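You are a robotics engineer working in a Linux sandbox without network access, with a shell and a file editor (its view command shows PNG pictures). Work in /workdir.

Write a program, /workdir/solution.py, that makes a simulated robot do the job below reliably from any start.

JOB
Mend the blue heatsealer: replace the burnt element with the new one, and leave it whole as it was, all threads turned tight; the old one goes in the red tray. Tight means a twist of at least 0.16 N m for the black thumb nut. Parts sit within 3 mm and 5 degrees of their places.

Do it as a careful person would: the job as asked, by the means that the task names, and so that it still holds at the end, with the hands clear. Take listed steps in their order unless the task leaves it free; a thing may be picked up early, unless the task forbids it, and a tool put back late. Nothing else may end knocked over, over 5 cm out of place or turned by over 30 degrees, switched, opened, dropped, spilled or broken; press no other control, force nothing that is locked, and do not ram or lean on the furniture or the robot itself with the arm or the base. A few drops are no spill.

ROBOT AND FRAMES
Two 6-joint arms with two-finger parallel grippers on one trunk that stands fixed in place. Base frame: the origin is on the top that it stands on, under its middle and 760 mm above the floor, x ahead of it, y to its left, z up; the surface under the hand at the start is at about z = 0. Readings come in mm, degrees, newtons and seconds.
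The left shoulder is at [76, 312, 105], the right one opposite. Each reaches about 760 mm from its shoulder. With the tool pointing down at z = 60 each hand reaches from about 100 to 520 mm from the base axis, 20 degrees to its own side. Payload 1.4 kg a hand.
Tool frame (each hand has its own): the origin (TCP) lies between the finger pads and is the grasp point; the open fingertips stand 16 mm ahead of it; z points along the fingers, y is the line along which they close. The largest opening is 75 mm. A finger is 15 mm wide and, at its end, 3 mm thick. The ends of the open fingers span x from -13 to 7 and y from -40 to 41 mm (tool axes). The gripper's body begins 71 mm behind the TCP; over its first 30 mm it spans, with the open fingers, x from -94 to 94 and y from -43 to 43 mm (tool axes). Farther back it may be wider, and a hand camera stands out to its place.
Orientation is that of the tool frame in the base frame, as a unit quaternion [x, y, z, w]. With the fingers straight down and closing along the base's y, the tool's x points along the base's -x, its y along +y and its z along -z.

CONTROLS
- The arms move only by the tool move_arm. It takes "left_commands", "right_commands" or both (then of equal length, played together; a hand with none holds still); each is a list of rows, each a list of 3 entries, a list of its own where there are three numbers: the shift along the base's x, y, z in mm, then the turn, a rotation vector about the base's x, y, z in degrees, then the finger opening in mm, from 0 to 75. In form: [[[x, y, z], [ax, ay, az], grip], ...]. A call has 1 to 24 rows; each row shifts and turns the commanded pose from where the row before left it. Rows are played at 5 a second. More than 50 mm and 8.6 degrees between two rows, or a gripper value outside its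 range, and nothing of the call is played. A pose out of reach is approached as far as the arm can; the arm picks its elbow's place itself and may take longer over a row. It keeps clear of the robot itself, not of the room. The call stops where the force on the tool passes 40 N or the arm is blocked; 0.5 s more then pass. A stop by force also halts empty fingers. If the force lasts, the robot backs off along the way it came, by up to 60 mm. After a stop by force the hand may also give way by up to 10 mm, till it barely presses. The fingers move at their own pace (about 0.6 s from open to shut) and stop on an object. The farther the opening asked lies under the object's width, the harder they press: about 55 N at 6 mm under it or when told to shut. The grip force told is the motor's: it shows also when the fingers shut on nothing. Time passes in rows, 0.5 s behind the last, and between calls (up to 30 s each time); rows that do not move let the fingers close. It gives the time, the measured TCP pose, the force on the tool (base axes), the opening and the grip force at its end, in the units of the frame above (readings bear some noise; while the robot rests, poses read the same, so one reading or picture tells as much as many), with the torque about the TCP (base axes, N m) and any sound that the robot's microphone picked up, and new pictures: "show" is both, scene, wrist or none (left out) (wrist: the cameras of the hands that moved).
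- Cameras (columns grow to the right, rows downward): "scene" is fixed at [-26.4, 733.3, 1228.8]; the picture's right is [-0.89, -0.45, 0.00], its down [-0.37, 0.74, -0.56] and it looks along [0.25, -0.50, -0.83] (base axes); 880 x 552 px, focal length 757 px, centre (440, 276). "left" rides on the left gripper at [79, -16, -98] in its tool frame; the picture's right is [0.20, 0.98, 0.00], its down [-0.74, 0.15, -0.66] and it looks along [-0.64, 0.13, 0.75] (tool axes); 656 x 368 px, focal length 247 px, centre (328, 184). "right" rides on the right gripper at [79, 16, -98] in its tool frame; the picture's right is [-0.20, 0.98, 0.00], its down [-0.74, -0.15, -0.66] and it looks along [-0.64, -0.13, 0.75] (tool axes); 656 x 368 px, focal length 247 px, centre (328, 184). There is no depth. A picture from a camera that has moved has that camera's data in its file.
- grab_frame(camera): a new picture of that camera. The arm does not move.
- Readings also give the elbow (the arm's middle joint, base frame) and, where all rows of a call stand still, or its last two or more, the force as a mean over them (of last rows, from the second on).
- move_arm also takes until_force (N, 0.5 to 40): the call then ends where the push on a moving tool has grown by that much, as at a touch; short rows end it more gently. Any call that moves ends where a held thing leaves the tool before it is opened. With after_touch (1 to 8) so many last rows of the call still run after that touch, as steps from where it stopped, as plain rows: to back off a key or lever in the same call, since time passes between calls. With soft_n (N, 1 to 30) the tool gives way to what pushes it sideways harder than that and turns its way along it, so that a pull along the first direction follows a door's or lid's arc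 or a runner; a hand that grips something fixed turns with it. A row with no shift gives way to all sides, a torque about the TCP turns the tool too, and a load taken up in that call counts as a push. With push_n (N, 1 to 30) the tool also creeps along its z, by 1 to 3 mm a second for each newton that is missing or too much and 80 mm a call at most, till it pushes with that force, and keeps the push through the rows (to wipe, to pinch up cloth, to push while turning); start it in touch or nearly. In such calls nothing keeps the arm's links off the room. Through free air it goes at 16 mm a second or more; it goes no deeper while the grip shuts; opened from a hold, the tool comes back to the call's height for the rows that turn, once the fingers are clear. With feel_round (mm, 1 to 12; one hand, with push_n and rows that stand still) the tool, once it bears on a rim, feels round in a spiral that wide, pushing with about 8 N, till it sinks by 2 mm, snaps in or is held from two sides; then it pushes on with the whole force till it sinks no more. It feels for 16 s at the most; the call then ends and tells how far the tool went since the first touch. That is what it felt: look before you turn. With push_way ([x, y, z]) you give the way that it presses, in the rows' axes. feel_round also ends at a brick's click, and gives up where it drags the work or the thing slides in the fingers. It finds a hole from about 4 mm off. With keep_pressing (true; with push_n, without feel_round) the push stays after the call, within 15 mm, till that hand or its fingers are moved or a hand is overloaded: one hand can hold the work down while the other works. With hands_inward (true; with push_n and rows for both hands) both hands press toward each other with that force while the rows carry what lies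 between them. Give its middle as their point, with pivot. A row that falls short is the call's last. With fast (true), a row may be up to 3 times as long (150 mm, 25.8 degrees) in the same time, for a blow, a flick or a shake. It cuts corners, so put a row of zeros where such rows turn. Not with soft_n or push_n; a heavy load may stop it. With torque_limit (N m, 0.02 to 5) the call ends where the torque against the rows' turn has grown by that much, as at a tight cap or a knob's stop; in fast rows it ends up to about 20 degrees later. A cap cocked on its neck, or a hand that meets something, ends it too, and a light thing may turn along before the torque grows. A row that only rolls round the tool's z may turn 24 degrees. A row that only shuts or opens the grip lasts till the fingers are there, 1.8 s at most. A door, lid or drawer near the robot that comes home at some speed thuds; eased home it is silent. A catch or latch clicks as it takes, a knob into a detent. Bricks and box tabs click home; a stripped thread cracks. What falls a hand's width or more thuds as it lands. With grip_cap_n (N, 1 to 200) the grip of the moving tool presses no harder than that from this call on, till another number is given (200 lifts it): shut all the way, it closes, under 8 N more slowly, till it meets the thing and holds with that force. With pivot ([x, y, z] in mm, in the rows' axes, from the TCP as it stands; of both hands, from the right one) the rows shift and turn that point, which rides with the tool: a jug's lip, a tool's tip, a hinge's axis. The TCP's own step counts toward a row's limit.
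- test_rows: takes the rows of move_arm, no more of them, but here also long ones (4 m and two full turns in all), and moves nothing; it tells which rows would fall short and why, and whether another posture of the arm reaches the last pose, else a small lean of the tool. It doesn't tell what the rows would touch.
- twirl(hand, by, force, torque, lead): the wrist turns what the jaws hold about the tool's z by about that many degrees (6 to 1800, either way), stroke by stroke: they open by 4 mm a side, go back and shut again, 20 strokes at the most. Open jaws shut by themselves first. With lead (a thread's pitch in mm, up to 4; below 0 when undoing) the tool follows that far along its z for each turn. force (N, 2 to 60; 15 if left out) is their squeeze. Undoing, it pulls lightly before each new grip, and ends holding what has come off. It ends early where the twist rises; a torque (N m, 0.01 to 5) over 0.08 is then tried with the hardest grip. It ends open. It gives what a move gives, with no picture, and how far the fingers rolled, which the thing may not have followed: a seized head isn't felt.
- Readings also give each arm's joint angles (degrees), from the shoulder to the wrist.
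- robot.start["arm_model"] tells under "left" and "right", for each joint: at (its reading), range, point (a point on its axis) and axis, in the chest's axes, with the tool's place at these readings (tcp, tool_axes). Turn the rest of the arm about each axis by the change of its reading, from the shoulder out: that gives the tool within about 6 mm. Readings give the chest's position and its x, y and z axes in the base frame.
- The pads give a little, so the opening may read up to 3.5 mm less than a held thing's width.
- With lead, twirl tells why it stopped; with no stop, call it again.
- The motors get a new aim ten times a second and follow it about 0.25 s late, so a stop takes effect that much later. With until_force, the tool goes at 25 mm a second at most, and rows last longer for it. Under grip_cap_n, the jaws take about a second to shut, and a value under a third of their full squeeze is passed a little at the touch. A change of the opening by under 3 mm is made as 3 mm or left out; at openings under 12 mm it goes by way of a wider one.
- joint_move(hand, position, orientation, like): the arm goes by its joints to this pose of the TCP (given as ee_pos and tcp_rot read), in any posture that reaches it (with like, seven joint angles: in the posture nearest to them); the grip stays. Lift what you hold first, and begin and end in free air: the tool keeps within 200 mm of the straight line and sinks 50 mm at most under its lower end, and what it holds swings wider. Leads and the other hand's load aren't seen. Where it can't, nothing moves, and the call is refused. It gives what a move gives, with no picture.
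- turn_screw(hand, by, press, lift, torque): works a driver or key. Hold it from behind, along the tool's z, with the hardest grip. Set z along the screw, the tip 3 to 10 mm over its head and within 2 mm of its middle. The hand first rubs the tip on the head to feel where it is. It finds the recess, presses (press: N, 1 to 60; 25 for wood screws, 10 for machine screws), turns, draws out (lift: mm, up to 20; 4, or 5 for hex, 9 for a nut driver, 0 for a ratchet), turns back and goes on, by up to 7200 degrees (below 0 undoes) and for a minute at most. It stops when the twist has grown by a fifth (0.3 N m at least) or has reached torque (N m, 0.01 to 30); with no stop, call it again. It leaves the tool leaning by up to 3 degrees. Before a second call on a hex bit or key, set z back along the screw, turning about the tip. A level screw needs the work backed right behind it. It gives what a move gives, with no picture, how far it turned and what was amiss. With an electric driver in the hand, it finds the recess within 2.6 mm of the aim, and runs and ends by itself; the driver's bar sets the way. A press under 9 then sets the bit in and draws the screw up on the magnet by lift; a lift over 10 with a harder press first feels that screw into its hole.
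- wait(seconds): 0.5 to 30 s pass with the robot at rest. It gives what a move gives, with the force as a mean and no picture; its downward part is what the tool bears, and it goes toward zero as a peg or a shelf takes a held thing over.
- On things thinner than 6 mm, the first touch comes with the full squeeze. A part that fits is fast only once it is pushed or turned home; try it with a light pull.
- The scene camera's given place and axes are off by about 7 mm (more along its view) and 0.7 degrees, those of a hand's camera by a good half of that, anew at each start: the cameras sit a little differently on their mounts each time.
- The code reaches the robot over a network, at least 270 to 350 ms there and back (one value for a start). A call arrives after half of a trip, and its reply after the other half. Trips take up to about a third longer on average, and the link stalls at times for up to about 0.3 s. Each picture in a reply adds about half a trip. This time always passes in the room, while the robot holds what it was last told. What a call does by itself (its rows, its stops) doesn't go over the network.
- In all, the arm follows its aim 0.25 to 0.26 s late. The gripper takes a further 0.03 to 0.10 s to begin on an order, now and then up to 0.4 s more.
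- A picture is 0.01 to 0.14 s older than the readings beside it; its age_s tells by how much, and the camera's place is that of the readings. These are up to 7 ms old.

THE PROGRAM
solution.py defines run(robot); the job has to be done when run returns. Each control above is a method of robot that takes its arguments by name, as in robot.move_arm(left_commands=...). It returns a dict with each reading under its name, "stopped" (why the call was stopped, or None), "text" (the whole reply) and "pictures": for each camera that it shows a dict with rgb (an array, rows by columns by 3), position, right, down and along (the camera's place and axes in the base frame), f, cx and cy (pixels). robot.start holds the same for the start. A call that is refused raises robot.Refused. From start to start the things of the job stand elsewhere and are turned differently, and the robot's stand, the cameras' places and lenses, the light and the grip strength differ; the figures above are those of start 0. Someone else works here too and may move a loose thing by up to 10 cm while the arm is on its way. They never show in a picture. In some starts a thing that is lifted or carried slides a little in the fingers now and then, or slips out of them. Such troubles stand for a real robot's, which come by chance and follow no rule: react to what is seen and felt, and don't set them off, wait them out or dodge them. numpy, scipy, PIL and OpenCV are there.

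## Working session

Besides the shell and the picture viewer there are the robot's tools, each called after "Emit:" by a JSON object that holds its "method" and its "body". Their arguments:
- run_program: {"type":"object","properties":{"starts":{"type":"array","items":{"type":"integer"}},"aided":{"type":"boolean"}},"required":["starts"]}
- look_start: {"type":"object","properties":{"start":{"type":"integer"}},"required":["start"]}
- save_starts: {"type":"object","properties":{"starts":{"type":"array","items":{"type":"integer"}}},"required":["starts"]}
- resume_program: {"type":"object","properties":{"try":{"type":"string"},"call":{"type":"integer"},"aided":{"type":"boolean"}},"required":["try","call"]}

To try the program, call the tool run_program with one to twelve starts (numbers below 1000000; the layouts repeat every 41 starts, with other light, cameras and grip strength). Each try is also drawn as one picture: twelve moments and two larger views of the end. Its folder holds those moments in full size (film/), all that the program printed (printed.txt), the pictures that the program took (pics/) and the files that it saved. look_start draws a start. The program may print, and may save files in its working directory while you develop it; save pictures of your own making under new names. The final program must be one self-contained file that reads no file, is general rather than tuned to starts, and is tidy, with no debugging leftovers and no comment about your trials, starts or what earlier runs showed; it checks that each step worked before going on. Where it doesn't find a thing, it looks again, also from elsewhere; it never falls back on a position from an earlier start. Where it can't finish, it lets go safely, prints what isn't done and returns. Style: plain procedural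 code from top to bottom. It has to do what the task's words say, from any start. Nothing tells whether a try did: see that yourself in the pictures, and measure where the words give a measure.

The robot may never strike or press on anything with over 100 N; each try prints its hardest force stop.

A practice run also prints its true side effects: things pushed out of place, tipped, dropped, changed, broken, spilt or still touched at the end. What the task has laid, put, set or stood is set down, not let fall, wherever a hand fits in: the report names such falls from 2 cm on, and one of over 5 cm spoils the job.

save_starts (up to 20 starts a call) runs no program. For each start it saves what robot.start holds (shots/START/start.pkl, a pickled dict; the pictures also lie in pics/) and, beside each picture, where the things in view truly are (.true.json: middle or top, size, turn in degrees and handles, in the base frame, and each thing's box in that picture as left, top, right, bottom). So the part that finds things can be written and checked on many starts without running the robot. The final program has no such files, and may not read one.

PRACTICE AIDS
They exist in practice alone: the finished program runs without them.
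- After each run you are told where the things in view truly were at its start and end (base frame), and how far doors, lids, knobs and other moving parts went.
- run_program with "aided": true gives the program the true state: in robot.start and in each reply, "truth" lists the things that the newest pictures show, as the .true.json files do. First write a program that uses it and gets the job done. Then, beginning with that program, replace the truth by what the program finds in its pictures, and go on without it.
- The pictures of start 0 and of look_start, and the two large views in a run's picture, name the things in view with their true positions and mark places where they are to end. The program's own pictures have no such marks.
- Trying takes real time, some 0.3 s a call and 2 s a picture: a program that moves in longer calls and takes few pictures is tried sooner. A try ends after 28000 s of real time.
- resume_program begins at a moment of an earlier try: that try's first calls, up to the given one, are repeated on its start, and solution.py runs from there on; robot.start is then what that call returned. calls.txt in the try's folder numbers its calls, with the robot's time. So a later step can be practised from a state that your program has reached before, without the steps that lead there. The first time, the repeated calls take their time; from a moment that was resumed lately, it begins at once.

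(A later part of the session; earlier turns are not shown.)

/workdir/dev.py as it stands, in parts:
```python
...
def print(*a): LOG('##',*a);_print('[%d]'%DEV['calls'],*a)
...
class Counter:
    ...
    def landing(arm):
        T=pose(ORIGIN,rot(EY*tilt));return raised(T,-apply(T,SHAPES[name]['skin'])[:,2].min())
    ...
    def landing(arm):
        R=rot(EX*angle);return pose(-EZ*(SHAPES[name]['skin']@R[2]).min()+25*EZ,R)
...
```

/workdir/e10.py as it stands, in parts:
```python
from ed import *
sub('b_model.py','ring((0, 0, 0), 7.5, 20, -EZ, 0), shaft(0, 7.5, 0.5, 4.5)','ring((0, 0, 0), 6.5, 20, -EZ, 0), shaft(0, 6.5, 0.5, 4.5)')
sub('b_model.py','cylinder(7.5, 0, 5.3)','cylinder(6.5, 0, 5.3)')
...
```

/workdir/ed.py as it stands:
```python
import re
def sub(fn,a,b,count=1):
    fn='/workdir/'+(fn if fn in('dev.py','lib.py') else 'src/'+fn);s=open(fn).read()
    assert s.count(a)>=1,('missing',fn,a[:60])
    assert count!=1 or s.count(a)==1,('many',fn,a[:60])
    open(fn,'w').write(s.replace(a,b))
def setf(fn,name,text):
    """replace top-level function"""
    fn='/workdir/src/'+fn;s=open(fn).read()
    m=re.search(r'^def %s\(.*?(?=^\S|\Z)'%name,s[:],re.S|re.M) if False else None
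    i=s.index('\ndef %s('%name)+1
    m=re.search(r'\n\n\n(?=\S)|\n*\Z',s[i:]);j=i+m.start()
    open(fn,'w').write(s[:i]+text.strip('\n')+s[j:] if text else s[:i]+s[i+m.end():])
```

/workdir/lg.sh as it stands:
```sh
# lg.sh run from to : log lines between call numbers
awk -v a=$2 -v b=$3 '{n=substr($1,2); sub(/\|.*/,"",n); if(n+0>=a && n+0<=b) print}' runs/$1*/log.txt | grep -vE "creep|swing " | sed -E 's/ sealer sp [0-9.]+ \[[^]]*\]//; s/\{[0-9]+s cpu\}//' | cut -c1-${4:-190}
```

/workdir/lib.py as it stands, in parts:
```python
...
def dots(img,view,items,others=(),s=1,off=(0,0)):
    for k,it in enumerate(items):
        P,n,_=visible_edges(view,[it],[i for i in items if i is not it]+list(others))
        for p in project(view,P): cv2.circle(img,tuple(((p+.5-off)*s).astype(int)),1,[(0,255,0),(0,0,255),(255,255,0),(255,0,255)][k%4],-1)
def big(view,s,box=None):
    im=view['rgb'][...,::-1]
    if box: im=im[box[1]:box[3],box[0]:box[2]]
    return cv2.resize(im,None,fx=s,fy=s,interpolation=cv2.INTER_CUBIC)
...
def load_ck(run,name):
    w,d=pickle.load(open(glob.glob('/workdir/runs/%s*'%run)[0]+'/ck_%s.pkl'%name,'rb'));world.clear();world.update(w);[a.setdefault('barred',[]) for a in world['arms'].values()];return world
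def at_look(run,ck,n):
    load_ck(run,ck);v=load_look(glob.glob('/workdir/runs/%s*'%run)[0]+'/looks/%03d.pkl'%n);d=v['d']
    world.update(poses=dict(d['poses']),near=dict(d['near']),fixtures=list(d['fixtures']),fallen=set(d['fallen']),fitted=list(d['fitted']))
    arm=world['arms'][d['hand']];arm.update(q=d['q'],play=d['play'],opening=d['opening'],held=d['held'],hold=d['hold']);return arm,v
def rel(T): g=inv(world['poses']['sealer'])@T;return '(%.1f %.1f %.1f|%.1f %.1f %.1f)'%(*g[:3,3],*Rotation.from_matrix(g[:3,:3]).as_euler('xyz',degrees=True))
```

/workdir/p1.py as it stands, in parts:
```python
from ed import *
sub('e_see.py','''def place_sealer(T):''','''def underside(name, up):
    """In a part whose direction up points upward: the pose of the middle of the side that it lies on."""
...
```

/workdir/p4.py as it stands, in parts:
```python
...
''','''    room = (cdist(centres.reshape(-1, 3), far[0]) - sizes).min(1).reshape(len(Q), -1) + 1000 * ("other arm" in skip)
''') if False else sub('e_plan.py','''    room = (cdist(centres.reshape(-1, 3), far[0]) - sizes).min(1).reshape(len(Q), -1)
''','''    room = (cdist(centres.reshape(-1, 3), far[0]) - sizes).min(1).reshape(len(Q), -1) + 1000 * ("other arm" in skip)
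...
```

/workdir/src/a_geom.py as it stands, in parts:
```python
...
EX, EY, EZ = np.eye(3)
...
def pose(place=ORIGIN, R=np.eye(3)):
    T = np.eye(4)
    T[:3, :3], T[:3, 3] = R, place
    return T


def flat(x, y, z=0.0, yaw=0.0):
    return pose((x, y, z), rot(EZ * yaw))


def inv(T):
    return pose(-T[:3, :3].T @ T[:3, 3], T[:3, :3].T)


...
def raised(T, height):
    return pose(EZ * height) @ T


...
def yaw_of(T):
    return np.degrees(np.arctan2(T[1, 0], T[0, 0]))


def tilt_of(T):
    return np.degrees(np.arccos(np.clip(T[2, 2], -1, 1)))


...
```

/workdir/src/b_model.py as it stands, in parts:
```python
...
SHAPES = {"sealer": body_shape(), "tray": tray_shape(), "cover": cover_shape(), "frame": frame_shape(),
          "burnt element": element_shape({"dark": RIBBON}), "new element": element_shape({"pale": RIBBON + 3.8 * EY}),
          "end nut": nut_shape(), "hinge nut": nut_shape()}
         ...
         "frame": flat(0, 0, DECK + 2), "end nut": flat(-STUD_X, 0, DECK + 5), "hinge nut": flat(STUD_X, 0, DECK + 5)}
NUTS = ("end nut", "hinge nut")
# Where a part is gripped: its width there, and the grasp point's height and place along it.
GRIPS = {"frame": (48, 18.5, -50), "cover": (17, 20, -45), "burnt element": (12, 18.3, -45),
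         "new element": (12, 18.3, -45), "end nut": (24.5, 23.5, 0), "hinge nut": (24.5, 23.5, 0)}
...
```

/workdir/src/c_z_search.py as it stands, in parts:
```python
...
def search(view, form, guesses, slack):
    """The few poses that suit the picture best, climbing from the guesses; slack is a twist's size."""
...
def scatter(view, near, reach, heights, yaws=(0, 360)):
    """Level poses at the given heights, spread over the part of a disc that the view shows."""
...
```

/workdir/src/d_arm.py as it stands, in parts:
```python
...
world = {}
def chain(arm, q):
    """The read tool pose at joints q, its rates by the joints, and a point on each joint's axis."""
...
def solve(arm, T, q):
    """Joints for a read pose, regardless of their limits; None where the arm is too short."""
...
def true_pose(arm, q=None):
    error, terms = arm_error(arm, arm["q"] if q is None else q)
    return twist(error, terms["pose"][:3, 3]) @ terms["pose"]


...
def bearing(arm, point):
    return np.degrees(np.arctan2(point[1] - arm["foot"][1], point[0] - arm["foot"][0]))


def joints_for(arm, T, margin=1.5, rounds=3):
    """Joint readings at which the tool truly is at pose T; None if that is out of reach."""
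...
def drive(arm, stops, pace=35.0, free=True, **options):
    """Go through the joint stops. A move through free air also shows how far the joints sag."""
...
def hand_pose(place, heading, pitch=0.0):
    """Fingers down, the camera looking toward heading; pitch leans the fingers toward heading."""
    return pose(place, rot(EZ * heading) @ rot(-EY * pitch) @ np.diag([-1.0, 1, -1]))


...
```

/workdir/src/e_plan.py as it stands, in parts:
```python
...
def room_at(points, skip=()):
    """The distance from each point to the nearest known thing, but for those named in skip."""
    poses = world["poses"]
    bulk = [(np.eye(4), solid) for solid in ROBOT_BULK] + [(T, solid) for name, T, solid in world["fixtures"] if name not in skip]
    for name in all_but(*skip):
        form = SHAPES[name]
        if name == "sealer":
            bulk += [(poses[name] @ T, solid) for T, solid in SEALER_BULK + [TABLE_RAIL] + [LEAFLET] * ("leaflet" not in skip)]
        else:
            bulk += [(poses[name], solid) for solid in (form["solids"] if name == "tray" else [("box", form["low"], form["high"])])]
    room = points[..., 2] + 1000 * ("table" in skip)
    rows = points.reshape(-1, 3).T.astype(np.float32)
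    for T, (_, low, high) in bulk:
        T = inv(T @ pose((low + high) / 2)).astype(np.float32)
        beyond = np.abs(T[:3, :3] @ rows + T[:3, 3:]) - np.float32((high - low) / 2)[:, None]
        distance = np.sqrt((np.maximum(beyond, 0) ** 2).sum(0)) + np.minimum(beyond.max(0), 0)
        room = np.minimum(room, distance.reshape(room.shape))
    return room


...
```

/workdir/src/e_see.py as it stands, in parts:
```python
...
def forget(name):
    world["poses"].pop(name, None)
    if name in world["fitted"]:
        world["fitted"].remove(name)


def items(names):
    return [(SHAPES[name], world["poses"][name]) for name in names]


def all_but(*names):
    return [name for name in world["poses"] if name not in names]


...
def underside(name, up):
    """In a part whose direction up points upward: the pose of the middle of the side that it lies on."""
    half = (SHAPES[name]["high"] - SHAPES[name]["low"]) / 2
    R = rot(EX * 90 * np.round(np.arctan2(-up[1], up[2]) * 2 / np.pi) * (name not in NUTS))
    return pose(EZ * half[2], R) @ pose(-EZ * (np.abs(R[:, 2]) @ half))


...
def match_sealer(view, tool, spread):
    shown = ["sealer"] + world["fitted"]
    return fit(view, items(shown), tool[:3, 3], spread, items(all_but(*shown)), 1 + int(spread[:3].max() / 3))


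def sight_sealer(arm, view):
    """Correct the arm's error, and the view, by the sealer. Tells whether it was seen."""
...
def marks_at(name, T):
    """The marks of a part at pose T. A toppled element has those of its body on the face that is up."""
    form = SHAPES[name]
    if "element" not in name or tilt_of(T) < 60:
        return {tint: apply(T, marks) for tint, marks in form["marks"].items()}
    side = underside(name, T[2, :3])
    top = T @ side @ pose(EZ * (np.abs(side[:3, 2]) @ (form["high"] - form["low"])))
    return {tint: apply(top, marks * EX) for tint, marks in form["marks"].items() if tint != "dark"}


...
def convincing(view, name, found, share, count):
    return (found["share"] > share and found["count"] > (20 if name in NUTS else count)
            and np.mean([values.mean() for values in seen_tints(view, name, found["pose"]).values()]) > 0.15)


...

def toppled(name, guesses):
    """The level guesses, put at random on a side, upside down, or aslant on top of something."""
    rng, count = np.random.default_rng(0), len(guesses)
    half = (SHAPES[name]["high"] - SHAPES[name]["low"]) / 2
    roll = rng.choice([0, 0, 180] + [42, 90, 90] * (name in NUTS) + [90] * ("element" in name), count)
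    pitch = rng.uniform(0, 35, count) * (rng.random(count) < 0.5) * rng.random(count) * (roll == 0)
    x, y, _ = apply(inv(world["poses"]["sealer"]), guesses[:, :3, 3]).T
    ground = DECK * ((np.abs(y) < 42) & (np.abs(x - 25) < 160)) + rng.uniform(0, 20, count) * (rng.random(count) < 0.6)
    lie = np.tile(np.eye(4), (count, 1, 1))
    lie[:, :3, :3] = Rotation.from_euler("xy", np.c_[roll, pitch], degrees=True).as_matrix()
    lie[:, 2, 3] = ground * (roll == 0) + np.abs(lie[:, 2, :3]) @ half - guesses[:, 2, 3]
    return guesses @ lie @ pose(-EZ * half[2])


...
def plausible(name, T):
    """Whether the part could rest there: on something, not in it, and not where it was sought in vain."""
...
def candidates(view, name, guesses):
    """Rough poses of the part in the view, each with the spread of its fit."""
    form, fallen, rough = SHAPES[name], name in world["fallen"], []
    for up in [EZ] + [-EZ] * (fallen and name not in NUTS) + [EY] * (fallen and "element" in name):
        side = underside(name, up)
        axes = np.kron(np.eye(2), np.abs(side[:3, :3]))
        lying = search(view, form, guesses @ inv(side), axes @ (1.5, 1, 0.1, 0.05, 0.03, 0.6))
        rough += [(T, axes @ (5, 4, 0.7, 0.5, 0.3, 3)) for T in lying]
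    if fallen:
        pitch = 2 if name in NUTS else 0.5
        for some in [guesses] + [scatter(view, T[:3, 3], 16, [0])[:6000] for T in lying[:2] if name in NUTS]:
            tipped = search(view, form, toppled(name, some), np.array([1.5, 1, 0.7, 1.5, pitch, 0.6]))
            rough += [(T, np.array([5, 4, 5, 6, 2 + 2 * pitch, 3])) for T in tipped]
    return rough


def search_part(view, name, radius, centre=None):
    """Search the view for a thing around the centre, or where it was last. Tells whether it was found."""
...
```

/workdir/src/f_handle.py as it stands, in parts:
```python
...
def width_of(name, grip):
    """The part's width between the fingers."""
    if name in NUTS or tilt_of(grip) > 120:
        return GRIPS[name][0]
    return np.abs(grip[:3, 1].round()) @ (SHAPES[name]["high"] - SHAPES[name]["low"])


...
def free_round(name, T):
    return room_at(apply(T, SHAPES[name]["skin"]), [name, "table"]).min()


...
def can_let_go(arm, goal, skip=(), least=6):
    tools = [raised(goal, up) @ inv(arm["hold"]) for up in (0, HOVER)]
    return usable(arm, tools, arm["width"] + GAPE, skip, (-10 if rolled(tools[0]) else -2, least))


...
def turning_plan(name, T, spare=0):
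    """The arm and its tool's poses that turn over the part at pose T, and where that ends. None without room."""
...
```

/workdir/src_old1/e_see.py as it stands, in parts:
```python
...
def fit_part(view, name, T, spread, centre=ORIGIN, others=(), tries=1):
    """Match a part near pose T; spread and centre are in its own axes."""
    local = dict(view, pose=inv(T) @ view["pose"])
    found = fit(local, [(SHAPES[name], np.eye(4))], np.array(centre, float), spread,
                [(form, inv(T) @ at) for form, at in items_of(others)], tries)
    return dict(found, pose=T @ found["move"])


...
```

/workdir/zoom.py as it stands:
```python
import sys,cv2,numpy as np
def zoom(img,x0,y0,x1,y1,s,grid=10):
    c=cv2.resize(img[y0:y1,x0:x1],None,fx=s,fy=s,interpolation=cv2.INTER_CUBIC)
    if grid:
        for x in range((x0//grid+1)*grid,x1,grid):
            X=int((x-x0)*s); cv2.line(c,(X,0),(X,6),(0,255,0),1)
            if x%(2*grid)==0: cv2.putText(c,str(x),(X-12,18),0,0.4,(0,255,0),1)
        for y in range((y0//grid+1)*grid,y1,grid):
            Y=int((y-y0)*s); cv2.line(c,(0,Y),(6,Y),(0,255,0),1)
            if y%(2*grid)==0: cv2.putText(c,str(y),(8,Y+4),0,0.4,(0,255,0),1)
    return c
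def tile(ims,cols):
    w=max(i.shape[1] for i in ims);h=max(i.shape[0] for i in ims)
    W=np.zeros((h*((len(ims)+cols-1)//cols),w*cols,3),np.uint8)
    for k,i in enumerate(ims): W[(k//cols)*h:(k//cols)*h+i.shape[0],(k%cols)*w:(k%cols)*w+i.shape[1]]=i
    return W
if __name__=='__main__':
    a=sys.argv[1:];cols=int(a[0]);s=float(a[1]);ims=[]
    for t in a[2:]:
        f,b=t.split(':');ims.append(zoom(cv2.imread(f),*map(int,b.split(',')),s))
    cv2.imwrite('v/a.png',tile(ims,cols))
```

```bash
cd /workdir; cat > t60.py <<'E'
from lib import *
load_ck('047_start230','end')
arm=world['arms']['right']
print(arm['q'],arm['range'].T,arm['opening'])
T=true_pose(arm);print(T[:3,3],tilt_of(T),yaw_of(T),bearing(arm,T[:3,3]))
for h in (0,5,10,15,20,25,30,35):
    print(h,joints_for(arm,raised(T,h),-20),solve(arm,raised(chain(arm,arm['q'])[0],h),arm['q']))
E
python t60.py; sh lg.sh 047_start230 200 222
```

```text
[ 43.31  46.39  42.85  77.13  75.15 -41.7 ] [[-148.  -88.    2.  -88.    2. -118.]
 [ 173.  118.  175.   88.  178.  118.]] 75.0
[405.78  46.77 105.02] 159.74904386301793 -89.74555812632055 45.09078638973568
0 [ 43.33  46.38  42.85  77.13  75.15 -41.7 ] [ 43.31  46.39  42.85  77.13  75.15 -41.7 ]
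5 [ 43.32  47.    40.58  78.79  75.15 -41.72] [ 43.31  47.    40.58  78.79  75.15 -41.7 ]
10 [ 43.31  47.73  38.08  80.58  75.15 -41.74] [ 43.31  47.73  38.06  80.57  75.15 -41.7 ]
15 [ 43.3   48.63  35.25  82.52  75.14 -41.76] [ 43.31  48.64  35.2   82.52  75.15 -41.7 ]
20 [ 43.28  49.76  31.95  84.7   75.14 -41.77] [ 43.31  49.79  31.87  84.71  75.15 -41.7 ]
25 [ 43.27  51.29  27.83  87.29  75.14 -41.79] [ 43.31  51.34  27.71  87.32  75.15 -41.7 ]
30 None [ 43.31  53.92  21.46  90.99  75.15 -41.7 ]
35 None None
[211|451]   look 33 0.91 n134
[211|451]     held frame 0.92 n258 (13.4 91.2 15.4|-179.8 0.3 -3.9) slid [-0.9  0.4  2.  -0.1 -0.  -0.2] [([309.0, 101.0, 10.0], -94.0, 179)]
[211|451]   took frame opening 47.2 {16 calls}
[212|468]   carried to (50.0 198.0 11.7|-180.0 0.0 0.0) at (46.7 198.2 22.1|-179.7 0.5 -0.5) {1 calls}
[213|469]   look 34 0.93 n172
[213|469]     held frame 0.92 n259 (46.6 198.6 22.6|-179.8 0.4 -0.4) slid [ 0.   0.1  0.1 -0.1 -0.   0.1] [([201.0, 134.0, 17.0], -90.0, 179)]
[218|477]   look 35 0.95 n185
[218|477]     check frame True 0.89 n251 (50.0 197.3 12.1|179.8 -0.2 -0.3) [([203.0, 138.0, 6.0], -90.0, 180)]
[218|477]   released {3 calls}
[218|477] == checkpoint 4 call 218 look 35
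[218|477] ===== take the cover off
[218|477]   grip cover x -45 pitch 20 at (0.0 0.0 60.0|0.0 0.0 0.0)
[218|477]   plan 4
[220|483]   look 36 0.93 n321
[220|483]     check cover True 0.97 n168 (0.4 -0.0 59.7|0.5 -0.1 0.0) [([400.0, 88.0, 65.0], -90.0, 0)]
[222|485]   look 37 0.94 n328
[222|485]     check cover True 0.94 n150 (0.2 -0.0 59.8|0.6 0.0 0.0) [([400.0, 88.0, 65.0], -90.0, 0)]
```

```bash
cd /workdir; python - <<'E'
from ed import *
setf('d_arm.py','rise','''
def rise(arm, height):
    """Lift the hand as far as the arm reaches; it leans a little if the wrist comes to its stop."""
    stops = [arm["q"]] + [joints_for(arm, raised(true_pose(arm), up), -20) for up in np.linspace(0, height, 8)]
    drive(arm, [q for q in stops if q is not None][-1:], pace=12, free=False)
''')
E
sh lg.sh 047_start227 185 300 | head -70; echo; sh lg.sh 047_start221 345 420 | head -60
```

```text
[186|415]   look 32 0.93 n128
[186|415]     held cover 0.85 n83 (-0.1 0.4 77.2|0.1 0.2 0.0) slid [-0.7 -0.6 -0.5 -0.   0.  -0.1] [([350.0, 88.0, 82.0], -90.0, 0)]
[186|415]   took cover opening 16.6 {10 calls}
[187|418] ## INJECT drop cover 6/12 (17.2 47.5 67.3|0.8 0.6 0.4)
[189|421] ## trouble: the cover slipped out of the fingers
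[193|427]   look 33 0.89 n456
[193|427]     SEARCH cover (21.9 112.8 9.8|-179.5 -0.1 168.0) [([237.0, 110.0, 5.0], -102.0, 180)] 
[195|435]   look 34 0.93 n279
[195|435]     SEARCH cover (22.7 113.4 8.1|-177.5 -0.4 -11.9) [([237.0, 110.0, 5.0], -102.0, 180)] 
[195|435]   grip cover x 30 pitch 160 at (22.7 113.4 8.1|-177.5 -0.4 -11.9)
[195|435]   plan 4
[197|444]   look 35 0.86 n154
[197|444]     side cover (22.5 113.7 9.7|-177.8 -1.0 -12.3)
[197|444]     check cover True 0.78 n72 (21.5 113.7 10.8|-177.9 -0.6 -12.0) [([237.0, 110.0, 5.0], -102.0, 180)]
[197|444]   grip cover x -45 pitch 156 at (21.5 113.7 10.8|-177.9 -0.6 -12.0)
[199|448]   look 36 0.84 n165
[199|448]     side cover (21.8 113.0 10.2|-179.2 0.0 -12.0)
[199|448]     check cover True 0.96 n151 (21.9 113.0 10.1|-179.8 0.0 -12.0) [([237.0, 110.0, 5.0], -102.0, 180)]
[201|451]   look 37 0.88 n98
[201|451]     check cover True 0.99 n152 (22.2 113.1 10.2|-179.9 0.1 -11.9) [([237.0, 110.0, 5.0], -102.0, 180)]
[204|455] ## trouble: the fingers missed the cover
[206|458]   grip cover x -45 pitch 156 at (22.2 113.1 10.2|-179.9 0.1 -11.9)
[208|461]   look 38 0.85 n163
[208|461]     side cover (23.1 117.4 10.4|-180.0 0.2 -14.6)
[208|461]     check cover True 0.93 n149 (23.1 117.4 10.4|179.9 0.2 -14.7) [([233.0, 112.0, 5.0], -105.0, 180)]
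[210|464]   look 39 0.90 n98
[210|464]     check cover True 1.00 n146 (23.6 117.3 10.5|-179.9 0.2 -14.6) [([233.0, 112.0, 5.0], -105.0, 180)]
[214|470] ## trouble: the fingers missed the cover
[216|473]   grip cover x -45 pitch 156 at (23.6 117.3 10.5|-179.9 0.2 -14.6)
[218|476]   look 40 0.87 n164
[218|476]     side cover (25.7 123.3 10.6|179.9 0.3 -13.2)
[218|476]     check cover True 0.98 n154 (25.7 123.4 10.7|179.9 0.4 -13.2) [([227.0, 114.0, 5.0], -103.0, 180)]
[218|476]   grip cover x -45 pitch 156 at (25.7 123.4 10.7|179.9 0.4 -13.2)
[220|479]   look 41 0.90 n164
[220|479]     side cover (25.7 123.4 10.5|179.8 0.4 -13.3)
[220|479]     check cover True 0.98 n154 (25.8 123.4 10.4|179.8 0.4 -13.3) [([227.0, 114.0, 5.0], -103.0, 180)]
[222|482]   look 42 0.96 n92
[222|482]     check cover True 0.97 n150 (26.1 123.3 10.5|179.8 0.4 -13.2) [([227.0, 114.0, 5.0], -103.0, 180)]
[230|492] ## trouble: the fingers missed the cover
[232|495]   grip cover x -45 pitch 156 at (26.1 123.3 10.5|179.8 0.4 -13.2)
[234|498]   look 43 0.88 n158
[234|498]     side cover (26.4 126.9 10.4|179.9 0.4 -13.5)
[234|498]     check cover True 0.97 n152 (26.4 126.9 10.4|179.9 0.4 -13.5) [([223.0, 115.0, 5.0], -103.0, 180)]
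[236|501]   look 44 0.91 n92
[236|501]     check cover True 0.96 n152 (26.7 126.7 10.5|179.8 0.3 -13.6) [([223.0, 115.0, 5.0], -103.0, 180)]
[244|511] ## trouble: the fingers missed the cover
[246|514]   grip cover x -45 pitch 156 at (26.7 126.7 10.5|179.8 0.3 -13.6)
[248|516]   look 45 0.87 n159
[248|516]     side cover (27.5 131.2 10.6|179.9 0.4 -13.5)
[248|516]     check cover True 0.94 n149 (27.5 131.2 10.6|179.9 0.4 -13.5) [([219.0, 116.0, 5.0], -103.0, 180)]
[250|519]   look 46 0.95 n90
[250|519]     check cover True 1.00 n155 (27.9 131.1 10.7|179.9 0.4 -13.5) [([219.0, 116.0, 5.0], -103.0, 180)]
[253|524] ## trouble: the fingers missed the cover
[255|527]   grip cover x -45 pitch 156 at (27.9 131.1 10.7|179.9 0.4 -13.5)
[257|530]   look 47 0.88 n164
[257|530]     side cover (28.4 134.9 10.4|179.9 0.3 -14.4)
[257|530]     check cover True 0.94 n150 (28.5 134.8 10.3|179.9 0.3 -14.5) [([215.0, 117.0, 5.0], -104.0, 180)]
[259|533]   look 48 0.93 n90
[259|533]     check cover True 1.00 n155 (28.6 134.6 10.5|179.9 0.3 -14.4) [([215.0, 117.0, 5.0], -104.0, 180)]
[262|537] ## trouble: the fingers missed the cover
[264|540]   grip cover x -45 pitch 156 at (28.6 134.6 10.5|179.9 0.3 -14.4)
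[266|543]   look 49 0.85 n149
[266|543]     side cover (29.4 137.4 10.6|-179.9 0.5 -15.7)
[266|543]     check cover True 0.96 n151 (29.7 137.6 10.3|179.9 0.4 -15.9) [([212.0, 118.0, 5.0], -106.0, 180)]
[268|546]   look 50 0.98 n88
[268|546]     check cover True 1.00 n153 (29.7 137.6 10.4|180.0 0.4 -15.9) [([212.0, 118.0, 5.0], -106.0, 180)]
[280|561] ## trouble: the fingers missed the cover
[280|561] ## NOT DONE 4
[280|561] == checkpoint end call 280 look 50

[346|702]   look 81 0.82 n127
[346|702]     check frame True 0.94 n277 (94.8 168.5 -0.1|0.3 0.1 -0.1) [([182.0, 133.0, 6.0], -90.0, 0)]
[350|708]   look 82 0.82 n124
[350|708]     held frame 0.93 n255 (94.1 168.9 5.3|0.1 0.7 -0.1) slid [ 0.7 -0.6 -0.2 -0.2  0.  -0. ] [([181.0, 132.0, 11.0], -90.0, 1)]
[350|708]   took frame opening 47.1 {6 calls}
[351|716] ## INJECT drop frame 17/20 (13.3 25.9 110.0|0.2 0.7 -0.2)
[353|718] ## trouble: the frame slipped out of the fingers
[355|721]   look 83 0.85 n434
[355|721]     SEARCH frame (9.9 101.1 11.9|-179.8 0.1 -0.9) [([248.0, 51.0, 8.0], -91.0, 178)] 
[357|729]   look 84 0.92 n358
[357|729]     SEARCH frame (11.3 101.7 13.2|-179.7 -0.4 179.2) [([248.0, 51.0, 8.0], -91.0, 178)] 
[357|729]   grip frame x -50 pitch 160 at (11.3 101.7 13.2|179.7 0.4 -0.8)
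[359|741]   look 85 0.78 n188
[359|741]     side frame (13.1 101.7 13.6|179.8 1.3 -1.3)
[359|741]     check frame True 0.91 n248 (13.1 101.7 13.6|179.8 1.4 -1.3) [([248.0, 51.0, 8.0], -91.0, 178)]
[361|744]   look 86 0.84 n125
[361|744]     check frame True 0.84 n249 (13.1 101.9 13.5|180.0 1.5 -1.4) [([248.0, 51.0, 8.0], -91.0, 178)]
[367|751]   look 87 0.85 n87
[367|751]     held frame 0.90 n233 (10.5 102.7 19.6|179.9 1.9 -1.3) slid [-0.7  0.3 -0.9 -0.5 -1.5 -0.3] [([247.0, 49.0, 14.0], -91.0, 178)]
[367|751]   took frame opening 47.3 {8 calls}
[367|751] ## trouble: the frame has to be gripped anew
[367|751] ## trouble: there is no free place for the frame
[371|787]   look 88 0.81 n178
[371|787]     check frame True 0.89 n246 (11.6 101.7 13.2|179.7 1.4 -1.2) [([248.0, 49.0, 8.0], -91.0, 178)]
[371|787]   released {3 calls}
[371|787]   grip frame x -50 pitch 160 at (11.6 101.7 13.2|179.7 1.4 -1.2)
[373|791]   look 89 0.78 n183
[373|791]     side frame (11.9 101.8 13.5|179.8 1.4 -1.2)
[373|791]     check frame True 0.90 n249 (11.9 101.8 13.5|179.8 1.4 -1.2) [([248.0, 49.0, 8.0], -91.0, 178)]
[375|794]   look 90 0.81 n117
[375|794]     check frame True 0.83 n245 (11.1 101.9 13.3|179.8 1.5 -1.2) [([248.0, 49.0, 8.0], -91.0, 178)]
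[379|800]   look 91 0.84 n84
[379|800]     held frame 0.91 n243 (11.3 102.0 18.7|-179.9 2.1 -1.3) slid [ 1.4  0.6 -1.4 -0.4 -1.3  0.1] [([248.0, 48.0, 13.0], -91.0, 178)]
[379|800]   took frame opening 47.3 {6 calls}
[379|800] ## trouble: the frame has to be gripped anew
[379|800] ## trouble: there is no free place for the frame
[383|836]   look 92 0.77 n173
[383|836]     check frame True 0.92 n251 (11.3 101.2 13.5|179.8 1.3 -1.4) [([248.0, 49.0, 8.0], -91.0, 178)]
[383|836]   released {3 calls}
[383|836]   grip frame x -50 pitch 160 at (11.3 101.2 13.5|179.8 1.3 -1.4)
[385|840]   look 93 0.73 n169
[385|840]     side frame (11.3 101.4 13.5|179.7 1.3 -1.4)
[385|840]     check frame True 0.89 n247 (11.3 101.4 13.5|179.7 1.3 -1.4) [([248.0, 49.0, 8.0], -91.0, 178)]
[387|842]   look 94 0.81 n118
[387|842]     check frame True 0.83 n246 (11.2 101.4 13.4|179.8 1.4 -1.4) [([248.0, 49.0, 8.0], -91.0, 178)]
[394|851]   look 95 0.78 n81
[394|851]     held frame 0.90 n236 (9.4 102.3 18.0|179.9 2.0 -0.9) slid [ 0.4  0.2  0.1 -0.4 -1.4 -0.3] [([247.0, 46.0, 13.0], -91.0, 178)]
[394|851]   took frame opening 47.3 {9 calls}
[394|851] ## trouble: the frame has to be gripped anew
[394|851] ## trouble: there is no free place for the frame
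[398|887]   look 96 0.82 n184
[398|887]     check frame True 0.89 n250 (8.4 101.2 13.5|179.7 1.4 -1.1) [([248.0, 46.0, 8.0], -91.0, 178)]
[398|887]   released {3 calls}
[398|887]   grip frame x -50 pitch 160 at (8.4 101.2 13.5|179.7 1.4 -1.1)
[400|890]   look 97 0.79 n186
[400|890]     side frame (8.1 101.2 13.5|179.8 1.5 -1.0)
[400|890]     check frame True 0.90 n252 (8.1 101.2 13.5|179.8 1.5 -1.0) [([248.0, 46.0, 8.0], -91.0, 178)]
[402|893]   look 98 0.83 n126
[402|893]     check frame True 0.84 n246 (8.3 101.4 13.4|179.9 1.6 -1.1) [([248.0, 46.0, 8.0], -91.0, 178)]
[406|899]   look 99 0.85 n91
```

```bash
cd /workdir; cat t49.py; echo ----; cat t58.py; ls runs | tail -30
```

```text
from lib import *
import time
for run in sys.argv[1:]:
  out=run
  for ck,name in (('6','new element'),('7','cover'),('8','frame')):
    try: load_ck(run,ck)
    except Exception: continue
    arm=world['arms']['right'];S=world['poses']['sealer'];t=time.time()
    side=underside(name,-EZ);T=level(world['poses'][name])@inv(side)
    w=name!='new element' and turning_plan(name,T)
    if w: out+=' | %s in place %s %.0f'%(name,w[0]['hand'],180-tilt_of(w[1][0]));continue
    forget(name);arm.update(held=name,hold=inv(side@hand_pose((GRIPS[name][2],0,19),0,20)));arm['width']=width_of(name,inv(arm['hold']))
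    try:
        g=parking_place(arm);w=turning_plan(name,g);out+=' | %s park %s %s %.0f %.0fs'%(name,rel(g),w[0]['hand'],180-tilt_of(w[1][0]),time.time()-t)
    except Trouble as e: out+=' | %s NONE %.0fs'%(name,time.time()-t)
  print(out,S[:2,3].round(),flush=True)
----
from lib import *
import lib,time
rng=np.random.default_rng(int(sys.argv[1]))
for run in sys.argv[2:]:
  for k in range(14):
    load_ck(run,'3');S=world['poses']['sealer'];arm=world['arms']['right'];L=world['arms']['left']
    h=55;L['q']=joints_for(L,hand_pose(L['foot']*(1,1,0)+rot(EZ*h)@(260,0,150),h,10))
    while True:
        T=S@flat(rng.uniform(-20,200),rng.uniform(55,200))
        if free_round('hinge nut',T)>15: note('hinge nut',T);break
    out=[]
    for name in('frame','cover'):
        g=hand_pose((GRIPS[name][2],0,GRIPS[name][1]),0,20);hold(arm,name,inv(g));arm['opening']=arm['width'];t=time.time()
        try: G=parking_place(arm);note(name,G);out.append(rel(G)[:-1].split('|')[0]+' %.0f) r%.0f %.0fs'%(yaw_of(inv(S)@G),free_round(name,G),time.time()-t))
        except Trouble as e: out.append('FAIL %.0fs'%(time.time()-t));forget(name)
    print(run,rel(T).split('|')[0],out,flush=True)
037_start38
037_start39
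038_start134
039_start39
040_start39
041_start39
042_start39
043_start39
044_start39
045_start205
045_start206
045_start207
045_start208
045_start209
045_start210
045_start211
045_start212
045_start213
045_start214
045_start215
045_start216
046_start211
047_start218
047_start221
047_start223
047_start227
047_start229
047_start230
047_start232
047_start234
```

```bash
cd /workdir; cat > t61.py <<'E'
from lib import *
import time
run=sys.argv[1];name=sys.argv[2]
load_ck(run,'8' if name=='frame' else '7')
arm=world['arms']['right'];S=world['poses']['sealer'];t=time.time()
print(run,S[:2,3].round(),{k:rel(v).split('|')[0] for k,v in world['poses'].items() if k not in world['fitted']})
side=underside(name,-EZ)
forget(name);arm.update(held=name,hold=inv(side@hand_pose((GRIPS[name][2],0,19),0,20)));arm['width']=width_of(name,inv(arm['hold']))
lie=landing(arm)
for yaw in (0,-30,-60,-90,-120,30):
    print('yaw',yaw)
    for y in range(-90,271,30):
        row=''
        for x in range(-420,301,30):
            g=S@flat(x,y,0,yaw)@lie
            if free_round(name,g)<10: row+='#';continue
            if not can_let_go(arm,g,least=6): row+='.';continue
            p=turning_plan(name,g,4) 
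            row+=p[0]['hand'][0].upper() if p else (lambda p:p[0]['hand'][0] if p else '-')(turning_plan(name,g,1))
        print('%4d %s'%(y,row),flush=True)
print(time.time()-t)
E
(timeout 550 python t61.py 047_start221 frame > o1.txt &  timeout 550 python t61.py 045_start209 frame > o2.txt; wait); paste o1.txt o2.txt | cut -c1-400
```

```text
047_start221 [349.  32.] {'burnt element': '(-310.1 -40.2 6.4', 'hinge nut': '(186.2 96.3 0.3', 'sealer': '(0.0 0.0 0.0', 'tray': '(-309.6 -40.2 0.0', 'end nut': '(-198.4 25.1 0.1', 'frame': '(95.1 168.3 -0.3'}	045_start209 [414. 103.] {'burnt element': '(-310.1 -41.6 4.7', 'frame': '(95.0 167.7 0.3', 'end nut': '(-189.6 10.1 0.3', 'hinge nut': '(185.6 105.2 0.7', 'sealer': '(0.0 0.0 0.0', 'tray':
yaw 0	yaw 0
 -90 #########################	 -90 #########################
 -60 #########################	 -60 #########################
 -30 #########################	 -30 #########################
   0 #########################	   0 #########################
  30 #########################	  30 #########################
  60 #########################	  60 #########################
  90 ##########......#########	  90 ##########--....#########
 120 #########################	 120 #########################
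 150 #################-----...	 150 #########################
 180 #################----....	 180 #################---.....
 210 ###########.----#########	 210 ##-----RRRR--LLL----.....
 240 ###########.....#########	 240 ##....---rR--------......
 270 #########################	 270 ########..---############
yaw -30	yaw -30
 -90 #########################	 -90 #########################
 -60 #########################	 -60 #########################
 -30 #########################	 -30 #########################
   0 #########################	   0 #########################
  30 #########################	  30 #########################
  60 #########################	  60 #########################
  90 ########################.	  90 #########################
 120 #######################..	 120 #######################..
 150 ###############-#####..##	 150 ###############-#####....
 180 #############--.###..####	 180 #############---####.....
 210 ###########-..#####.#####	 210 ###########------#--.####
 240 ###########.#############	 240 ##########---......######
 270 #########################	 270 #########---#############
yaw -60	yaw -60
 -90 #########################	 -90 #########################
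 -60 #########################	 -60 #########################
 -30 #########################	 -30 #########################
   0 ########################.	   0 ########################.
  30 ########################.	  30 ########################.
  60 #######################..	  60 #######################..
  90 #########################	  90 #######################..
 120 #########################	 120 ######################...
 150 #########################	 150 #########################
 180 #########################	 180 #############...-########
 210 #########################	 210 ############....-########
 240 #########################	 240 ################-.#######
 270 #########################	 270 ################.########
yaw -90	yaw -90
 -90 --#######################	 -90 --#######################
 -60 --#######################	 -60 --#######################
 -30 --#######################	 -30 --#######################
   0 --#######################	   0 --#######################
  30 ..#######################	  30 -.#######################
  60 ..####################...	  60 --####################...
  90 #########################	  90 --####################...
 120 #########################	 120 ..####################...
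 150 #########################	 150 ..######################.
 180 #################..######	 180 #############----########
 210 #################..######	 210 #############.---########
 240 #################..######	 240 ##############-..########
 270 #################..######	 270 ##############...########
yaw -120	yaw -120
 -90 #########################	 -90 #########################
 -60 #########################	 -60 #########################
 -30 #########################	 -30 #########################
   0 #########################	   0 #########################
  30 #########################	  30 #########################
  60 ########################.	  60 ########################.
  90 ########################.	  90 #R######################.
 120 #########################	 120 #-######################.
 150 #########################	 150 #--#####################.
 180 ###############..########	 180 ##############-.########.
 210 ###############..########	 210 ########################.
 240 ################.########	 240 #####.###################
 270 ################.########	 270 #####.###################
yaw 30	yaw 30
 -90 #########################	 -90 #########################
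 -60 #########################	 -60 #########################
 -30 #########################	 -30 #########################
   0 #########################	   0 #########################
  30 #########################	  30 #########################
  60 #########################	  60 #########################
  90 #########################	  90 #########################
 120 #########################	 120 #########################
 150 ################-########	 150 ##.#############--..#####
 180 #########################	 180 ##..-############--...###
 210 #########################	 210 ##..--.###############...
 240 #########################	 240 ###.----###############..
 270 #########################	 270 #####-#####--############
16.11610746383667	78.06235575675964
```

```bash
cd /workdir; sh lg.sh 047_start234 160 260 | head -60; ls runs/047_start234
```

```text
[164|378]   look 29 0.83 n168
[164|378]     held frame 0.87 n248 (-1.1 -1.1 78.6|0.0 0.5 -0.0) slid [ 1.1 -0.3  0.  -0.1 -0.   0.2] [([351.0, 87.0, 85.0], -90.0, 1)]
[164|378]   took frame opening 47.3 {7 calls}
[165|382] ## INJECT drop frame 4/20 (13.5 25.2 104.8|0.3 1.2 -0.2)
[167|385] ## trouble: the frame slipped out of the fingers
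[169|388]   look 30 0.75 n381
[169|388]     SEARCH frame (-85.4 -112.6 59.7|18.8 24.8 -52.1) [([292.0, 102.0, 25.0], -93.0, 77)] 
[171|397]   look 31 1.00 n57
[171|397]     SEARCH frame (-80.9 -141.0 52.6|-30.2 14.8 -157.7) [([292.0, 102.0, 25.0], -93.0, 77)] 
[173|406]   look 32 0.92 n328
[173|406]     SEARCH frame None [([292.0, 102.0, 25.0], -93.0, 77)] 
[175|415]   look 33 0.87 n325
[175|415]     SEARCH frame None [([292.0, 102.0, 25.0], -93.0, 77)] 
[177|426]   look 34 0.83 n366
[177|426]     SEARCH frame None [([292.0, 102.0, 25.0], -93.0, 77)] 
[179|434]   look 35 0.78 n374
[179|434]     SEARCH frame None [([292.0, 102.0, 25.0], -93.0, 77)] 
[181|443]   look 36 0.76 n283
[181|443]     SEARCH frame None [([292.0, 102.0, 25.0], -93.0, 77)] 
[183|451]   look 37 0.81 n327
[183|451]     SEARCH frame None [([292.0, 102.0, 25.0], -93.0, 77)] 
[185|459]   look 38 0.77 n284
[185|459]     SEARCH frame None [([292.0, 102.0, 25.0], -93.0, 77)] 
[187|468]   look 39 0.95 n299
[187|468]     SEARCH frame None [([292.0, 102.0, 25.0], -93.0, 77)] 
[189|476]   look 40 0.87 n200
[189|476]     SEARCH frame None [([292.0, 102.0, 25.0], -93.0, 77)] 
[191|485]   look 41 0.80 n304
[191|485]     SEARCH frame None [([292.0, 102.0, 25.0], -93.0, 77)] 
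[193|494]   look 42 0.85 n227
[193|494]     SEARCH frame None [([292.0, 102.0, 25.0], -93.0, 77)] 
[195|503]   look 43 0.79 n294
[195|503]     SEARCH frame None [([292.0, 102.0, 25.0], -93.0, 77)] 
[197|511]   look 44 0.94 n407
[197|511]     SEARCH frame None [([292.0, 102.0, 25.0], -93.0, 77)] 
[199|521]   look 45 0.87 n146
[199|521]     SEARCH frame None [([292.0, 102.0, 25.0], -93.0, 77)] 
[201|531]   look 46 0.85 n433
[201|531]     SEARCH frame None [([292.0, 102.0, 25.0], -93.0, 77)] 
[203|539]   look 47 0.95 n146
[203|539]     SEARCH frame None [([292.0, 102.0, 25.0], -93.0, 77)] 
[205|548]   look 48 0.93 n148
[205|548]     SEARCH frame None [([292.0, 102.0, 25.0], -93.0, 77)] 
[207|556]   look 49 1.00 n81
[207|556]     SEARCH frame None [([292.0, 102.0, 25.0], -93.0, 77)] 
[209|564]   look 50 0.86 n190
[209|564]     SEARCH frame None [([292.0, 102.0, 25.0], -93.0, 77)] 
[211|573]   look 51 0.00 n0
[211|573]     SEARCH frame None [([292.0, 102.0, 25.0], -93.0, 77)] 
[213|581]   look 52 0.00 n0
[213|581]     SEARCH frame None [([292.0, 102.0, 25.0], -93.0, 77)] 
[215|589]   look 53 0.00 n0
[215|589]     SEARCH frame None [([292.0, 102.0, 25.0], -93.0, 77)] 
[217|598]   look 54 0.00 n0
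[217|598]     SEARCH frame None [([292.0, 102.0, 25.0], -93.0, 77)] 
[217|598] ## trouble: the frame is nowhere to be seen
[217|598]   plan 4
[219|609]   look 55 0.95 n243
[219|609]     SEARCH frame None [([292.0, 102.0, 25.0], -93.0, 77)] 
[221|618]   look 56 0.88 n368
calls.txt
ck_0.pkl
ck_1.pkl
ck_2.pkl
ck_3.pkl
ck_end.pkl
film
film.png
joints.txt
log.txt
looks
pics
printed.txt
solution.py
```

```bash
cd /workdir; cp -r src src_old6; python - <<'E'
from ed import *
sub('e_see.py','''def toppled(name, guesses):
    """The level guesses, put at random on a side, upside down, or aslant on top of something."""''','''def toppled(name, guesses, rolls):
    """The level guesses, each rolled by one of these angles; the upright ones lie aslant on top of something."""''')
sub('e_see.py','''    roll = rng.choice([0, 0, 180] + [42, 90, 90] * (name in NUTS) + [90] * ("element" in name), count)
''','''    roll = rng.choice(rolls, count)
''')
sub('e_see.py','''        pitch = 2 if name in NUTS else 0.5
''','''        pitch = 2 if name in NUTS else 0.5
        rolls = [0, 0, 180] + [42, 90, 90] * (name in NUTS) + [90] * ("element" in name)
''')
sub('e_see.py','''toppled(name, some), np''','''toppled(name, some, rolls), np''')
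sub('e_see.py','''for T in tipped]
''','''for T in tipped]
    if fallen and name in WIDE:
        leaning = search(view, form, toppled(name, guesses, range(50, 91, 5)), np.array([1.5, 0.7, 1, 3, 0.6, 0.1]))
        rough += [(T, np.array([5, 3, 4, 8, 3, 1])) for T in leaning]
''')
sub('b_model.py','''NUTS = ("end nut", "hinge nut")''','''NUTS, WIDE = ("end nut", "hinge nut"), ("frame", "cover")''')
sub('e_plan.py','''        form = SHAPES[name]
        if name == "sealer":''','''        if name == "sealer":''')
sub('e_plan.py','''for solid in (form["solids"] if name == "tray" else [("box", form["low"], form["high"])])]''','''for solid in SHAPES[name]["solids"]]''')
E
cat > t62.py <<'E'
from lib import *
import time
run,ck,name=sys.argv[1:4]
for n in map(int,sys.argv[4:]):
    arm,v=at_look(run,ck,n);sight_sealer(arm,v) if 0 else None
    d=v['d'];tool=v['pose']@inv(d['mount'])
    f=match_sealer(v,tool,np.array([5,5,5,1.5,1.5,1.5]))
    if f['share']>0.68: v['pose']=inv(f['move'])@v['pose']
    world['poses'].pop(name,None);world['fallen'].add(name);world['refuted']=[]
    tr=[t for t in d['truth'] if t['name']=={'frame':'clamp frame','cover':'brown element cover'}[name]]
    t=time.process_time();c=np.array(tr[0]['centre'])*(1,1,0)+(20,-10,0)
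    g=scatter(v,c,200,[0]);out=[]
    for T,sp in candidates(v,name,g):
        f=fit_part(v,name,T,sp,items(all_but(name)),tries=2);T=f['pose']
        if convincing(v,name,f,0.72,60): out.append((round(f['score']+0.05*(sp.min()<1)+0.1*np.log(f['count']),2),round(f['share'],2),f['count'],plausible(name,T),rel(T)))
    print(n,[(t['centre'],t['yaw'],t.get('tilt')) for t in tr],'%.0fs'%(time.process_time()-t))
    for o in sorted(out,reverse=True)[:4]: print('    ',o)
E
python t62.py 047_start234 end frame 30 31 32 33 34 35 36
```

```text
30 [([292.0, 102.0, 25.0], -93.0, 77)] 8s
     (np.float64(1.13), np.float64(0.8), 82, np.True_, '(-67.2 -152.0 38.3|25.4 16.7 -32.3)')
     (np.float64(1.08), np.float64(0.78), 71, False, '(-37.2 -163.1 32.7|19.6 23.1 -48.8)')
     (np.float64(1.07), np.float64(0.76), 66, False, '(-74.1 -132.6 46.1|20.3 25.1 -47.0)')
31 [([292.0, 102.0, 25.0], -93.0, 77)] 8s
     (np.float64(1.11), np.float64(0.88), 67, np.True_, '(-3.6 -163.4 36.4|35.0 9.0 -14.7)')
     (np.float64(1.09), np.float64(0.83), 61, np.True_, '(-17.0 -169.2 33.7|35.0 8.2 -12.1)')
     (np.float64(1.09), np.float64(0.78), 65, False, '(-48.0 -159.2 35.1|-25.1 28.1 -139.7)')
     (np.float64(1.07), np.float64(0.74), 62, False, '(-81.0 -123.8 58.6|-19.5 32.7 -127.2)')
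32 [([292.0, 102.0, 25.0], -93.0, 77)] 8s
33 [([292.0, 102.0, 25.0], -93.0, 77)] 9s
     (np.float64(1.18), np.float64(0.85), 69, False, '(15.3 -160.2 56.3|39.7 25.1 -28.6)')
     (np.float64(1.16), np.float64(0.8), 68, False, '(57.7 57.1 13.6|69.3 3.0 176.4)')
     (np.float64(1.13), np.float64(0.79), 67, False, '(77.2 59.2 5.3|70.7 2.0 176.7)')
34 [([292.0, 102.0, 25.0], -93.0, 77)] 9s
     (np.float64(1.41), np.float64(0.87), 277, np.True_, '(13.0 51.7 23.0|77.9 0.3 177.6)')
     (np.float64(1.29), np.float64(0.76), 312, np.True_, '(13.3 54.7 23.6|103.1 -0.2 -2.5)')
35 [([292.0, 102.0, 25.0], -93.0, 77)] 8s
     (np.float64(1.43), np.float64(0.92), 242, np.True_, '(13.6 50.9 22.1|78.2 -0.0 177.3)')
     (np.float64(1.13), np.float64(0.77), 63, np.True_, '(55.7 56.0 16.9|69.1 0.6 -3.2)')
     (np.float64(1.11), np.float64(0.74), 70, np.True_, '(42.4 61.7 28.6|69.0 0.4 -2.8)')
     (np.float64(1.1), np.float64(0.81), 70, np.True_, '(-115.5 -129.3 51.2|19.3 24.4 -51.7)')
36 [([292.0, 102.0, 25.0], -93.0, 77)] 7s
     (np.float64(1.2), np.float64(0.8), 72, False, '(49.8 30.4 0.8|0.5 0.2 -2.8)')
     (np.float64(1.13), np.float64(0.74), 73, False, '(63.5 29.1 -0.8|-0.5 -0.2 -2.7)')
     (np.float64(1.09), np.float64(0.75), 87, False, '(47.6 33.5 12.6|180.0 0.1 177.2)')
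```

```bash
cd /workdir; cat > t63.py <<'E'
from lib import *
ims=[]
for n in (30,31,32,33,34,36):
    arm,v=at_look('047_start234','end',n)
    d=v['d'];tool=v['pose']@inv(d['mount'])
    f=match_sealer(v,tool,np.array([5,5,5,1.5,1.5,1.5]))
    if f['share']>0.68: v['pose']=inv(f['move'])@v['pose']
    world['poses'].pop('frame',None)
    T=world['poses']['sealer']@pose((13.3,51.2,22.5),Rotation.from_euler('xyz',(78,0,177.4),degrees=True).as_matrix())
    f=fit_part(v,'frame',T,[5,3,4,8,3,1],items(all_but('frame')),tries=2)
    print(n,f['share'],f['count'],f['score'],rel(f['pose']),rel(v['pose']))
    im=big(v,1);dots(im,v,[(SHAPES['frame'],f['pose'])],items(all_but('frame')));ims.append(im)
cv2.imwrite('v/a.png',np.vstack([np.hstack(ims[i:i+2]) for i in (0,2,4)]))
print({k:len(s['edges']) for k,s in SHAPES.items()})
E
python t63.py
```

```text
30 0.8376105553139047 166 0.8181382215684747 (13.4 50.7 22.4|78.8 0.0 177.3) (-125.7 141.6 211.2|118.7 -3.5 46.2)
31 0.0 0 -9 (13.3 51.2 22.5|78.0 0.0 177.4) (-55.6 104.0 229.8|107.4 -6.5 -12.0)
32 0.9759615384615385 68 0.9572811249331963 (13.3 50.6 22.9|79.8 0.1 177.4) (-333.7 -50.2 264.6|107.1 -5.1 65.7)
33 0.987445072190835 65 0.9671739218766774 (13.1 51.9 23.4|76.1 0.1 177.4) (-164.3 -6.5 213.7|119.2 -3.9 96.5)
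34 0.8750968992248063 278 0.8481993073536104 (13.1 51.7 23.0|77.9 0.2 177.5) (9.5 206.0 214.5|119.1 -3.9 -3.7)
36 0.8792229729729729 126 0.8299349981239265 (13.6 51.9 23.0|77.2 -0.1 177.0) (-58.2 119.8 215.5|118.8 -3.7 49.3)
{'sealer': 635, 'tray': 234, 'cover': 346, 'frame': 704, 'burnt element': 330, 'new element': 330, 'end nut': 144, 'hinge nut': 144}
```

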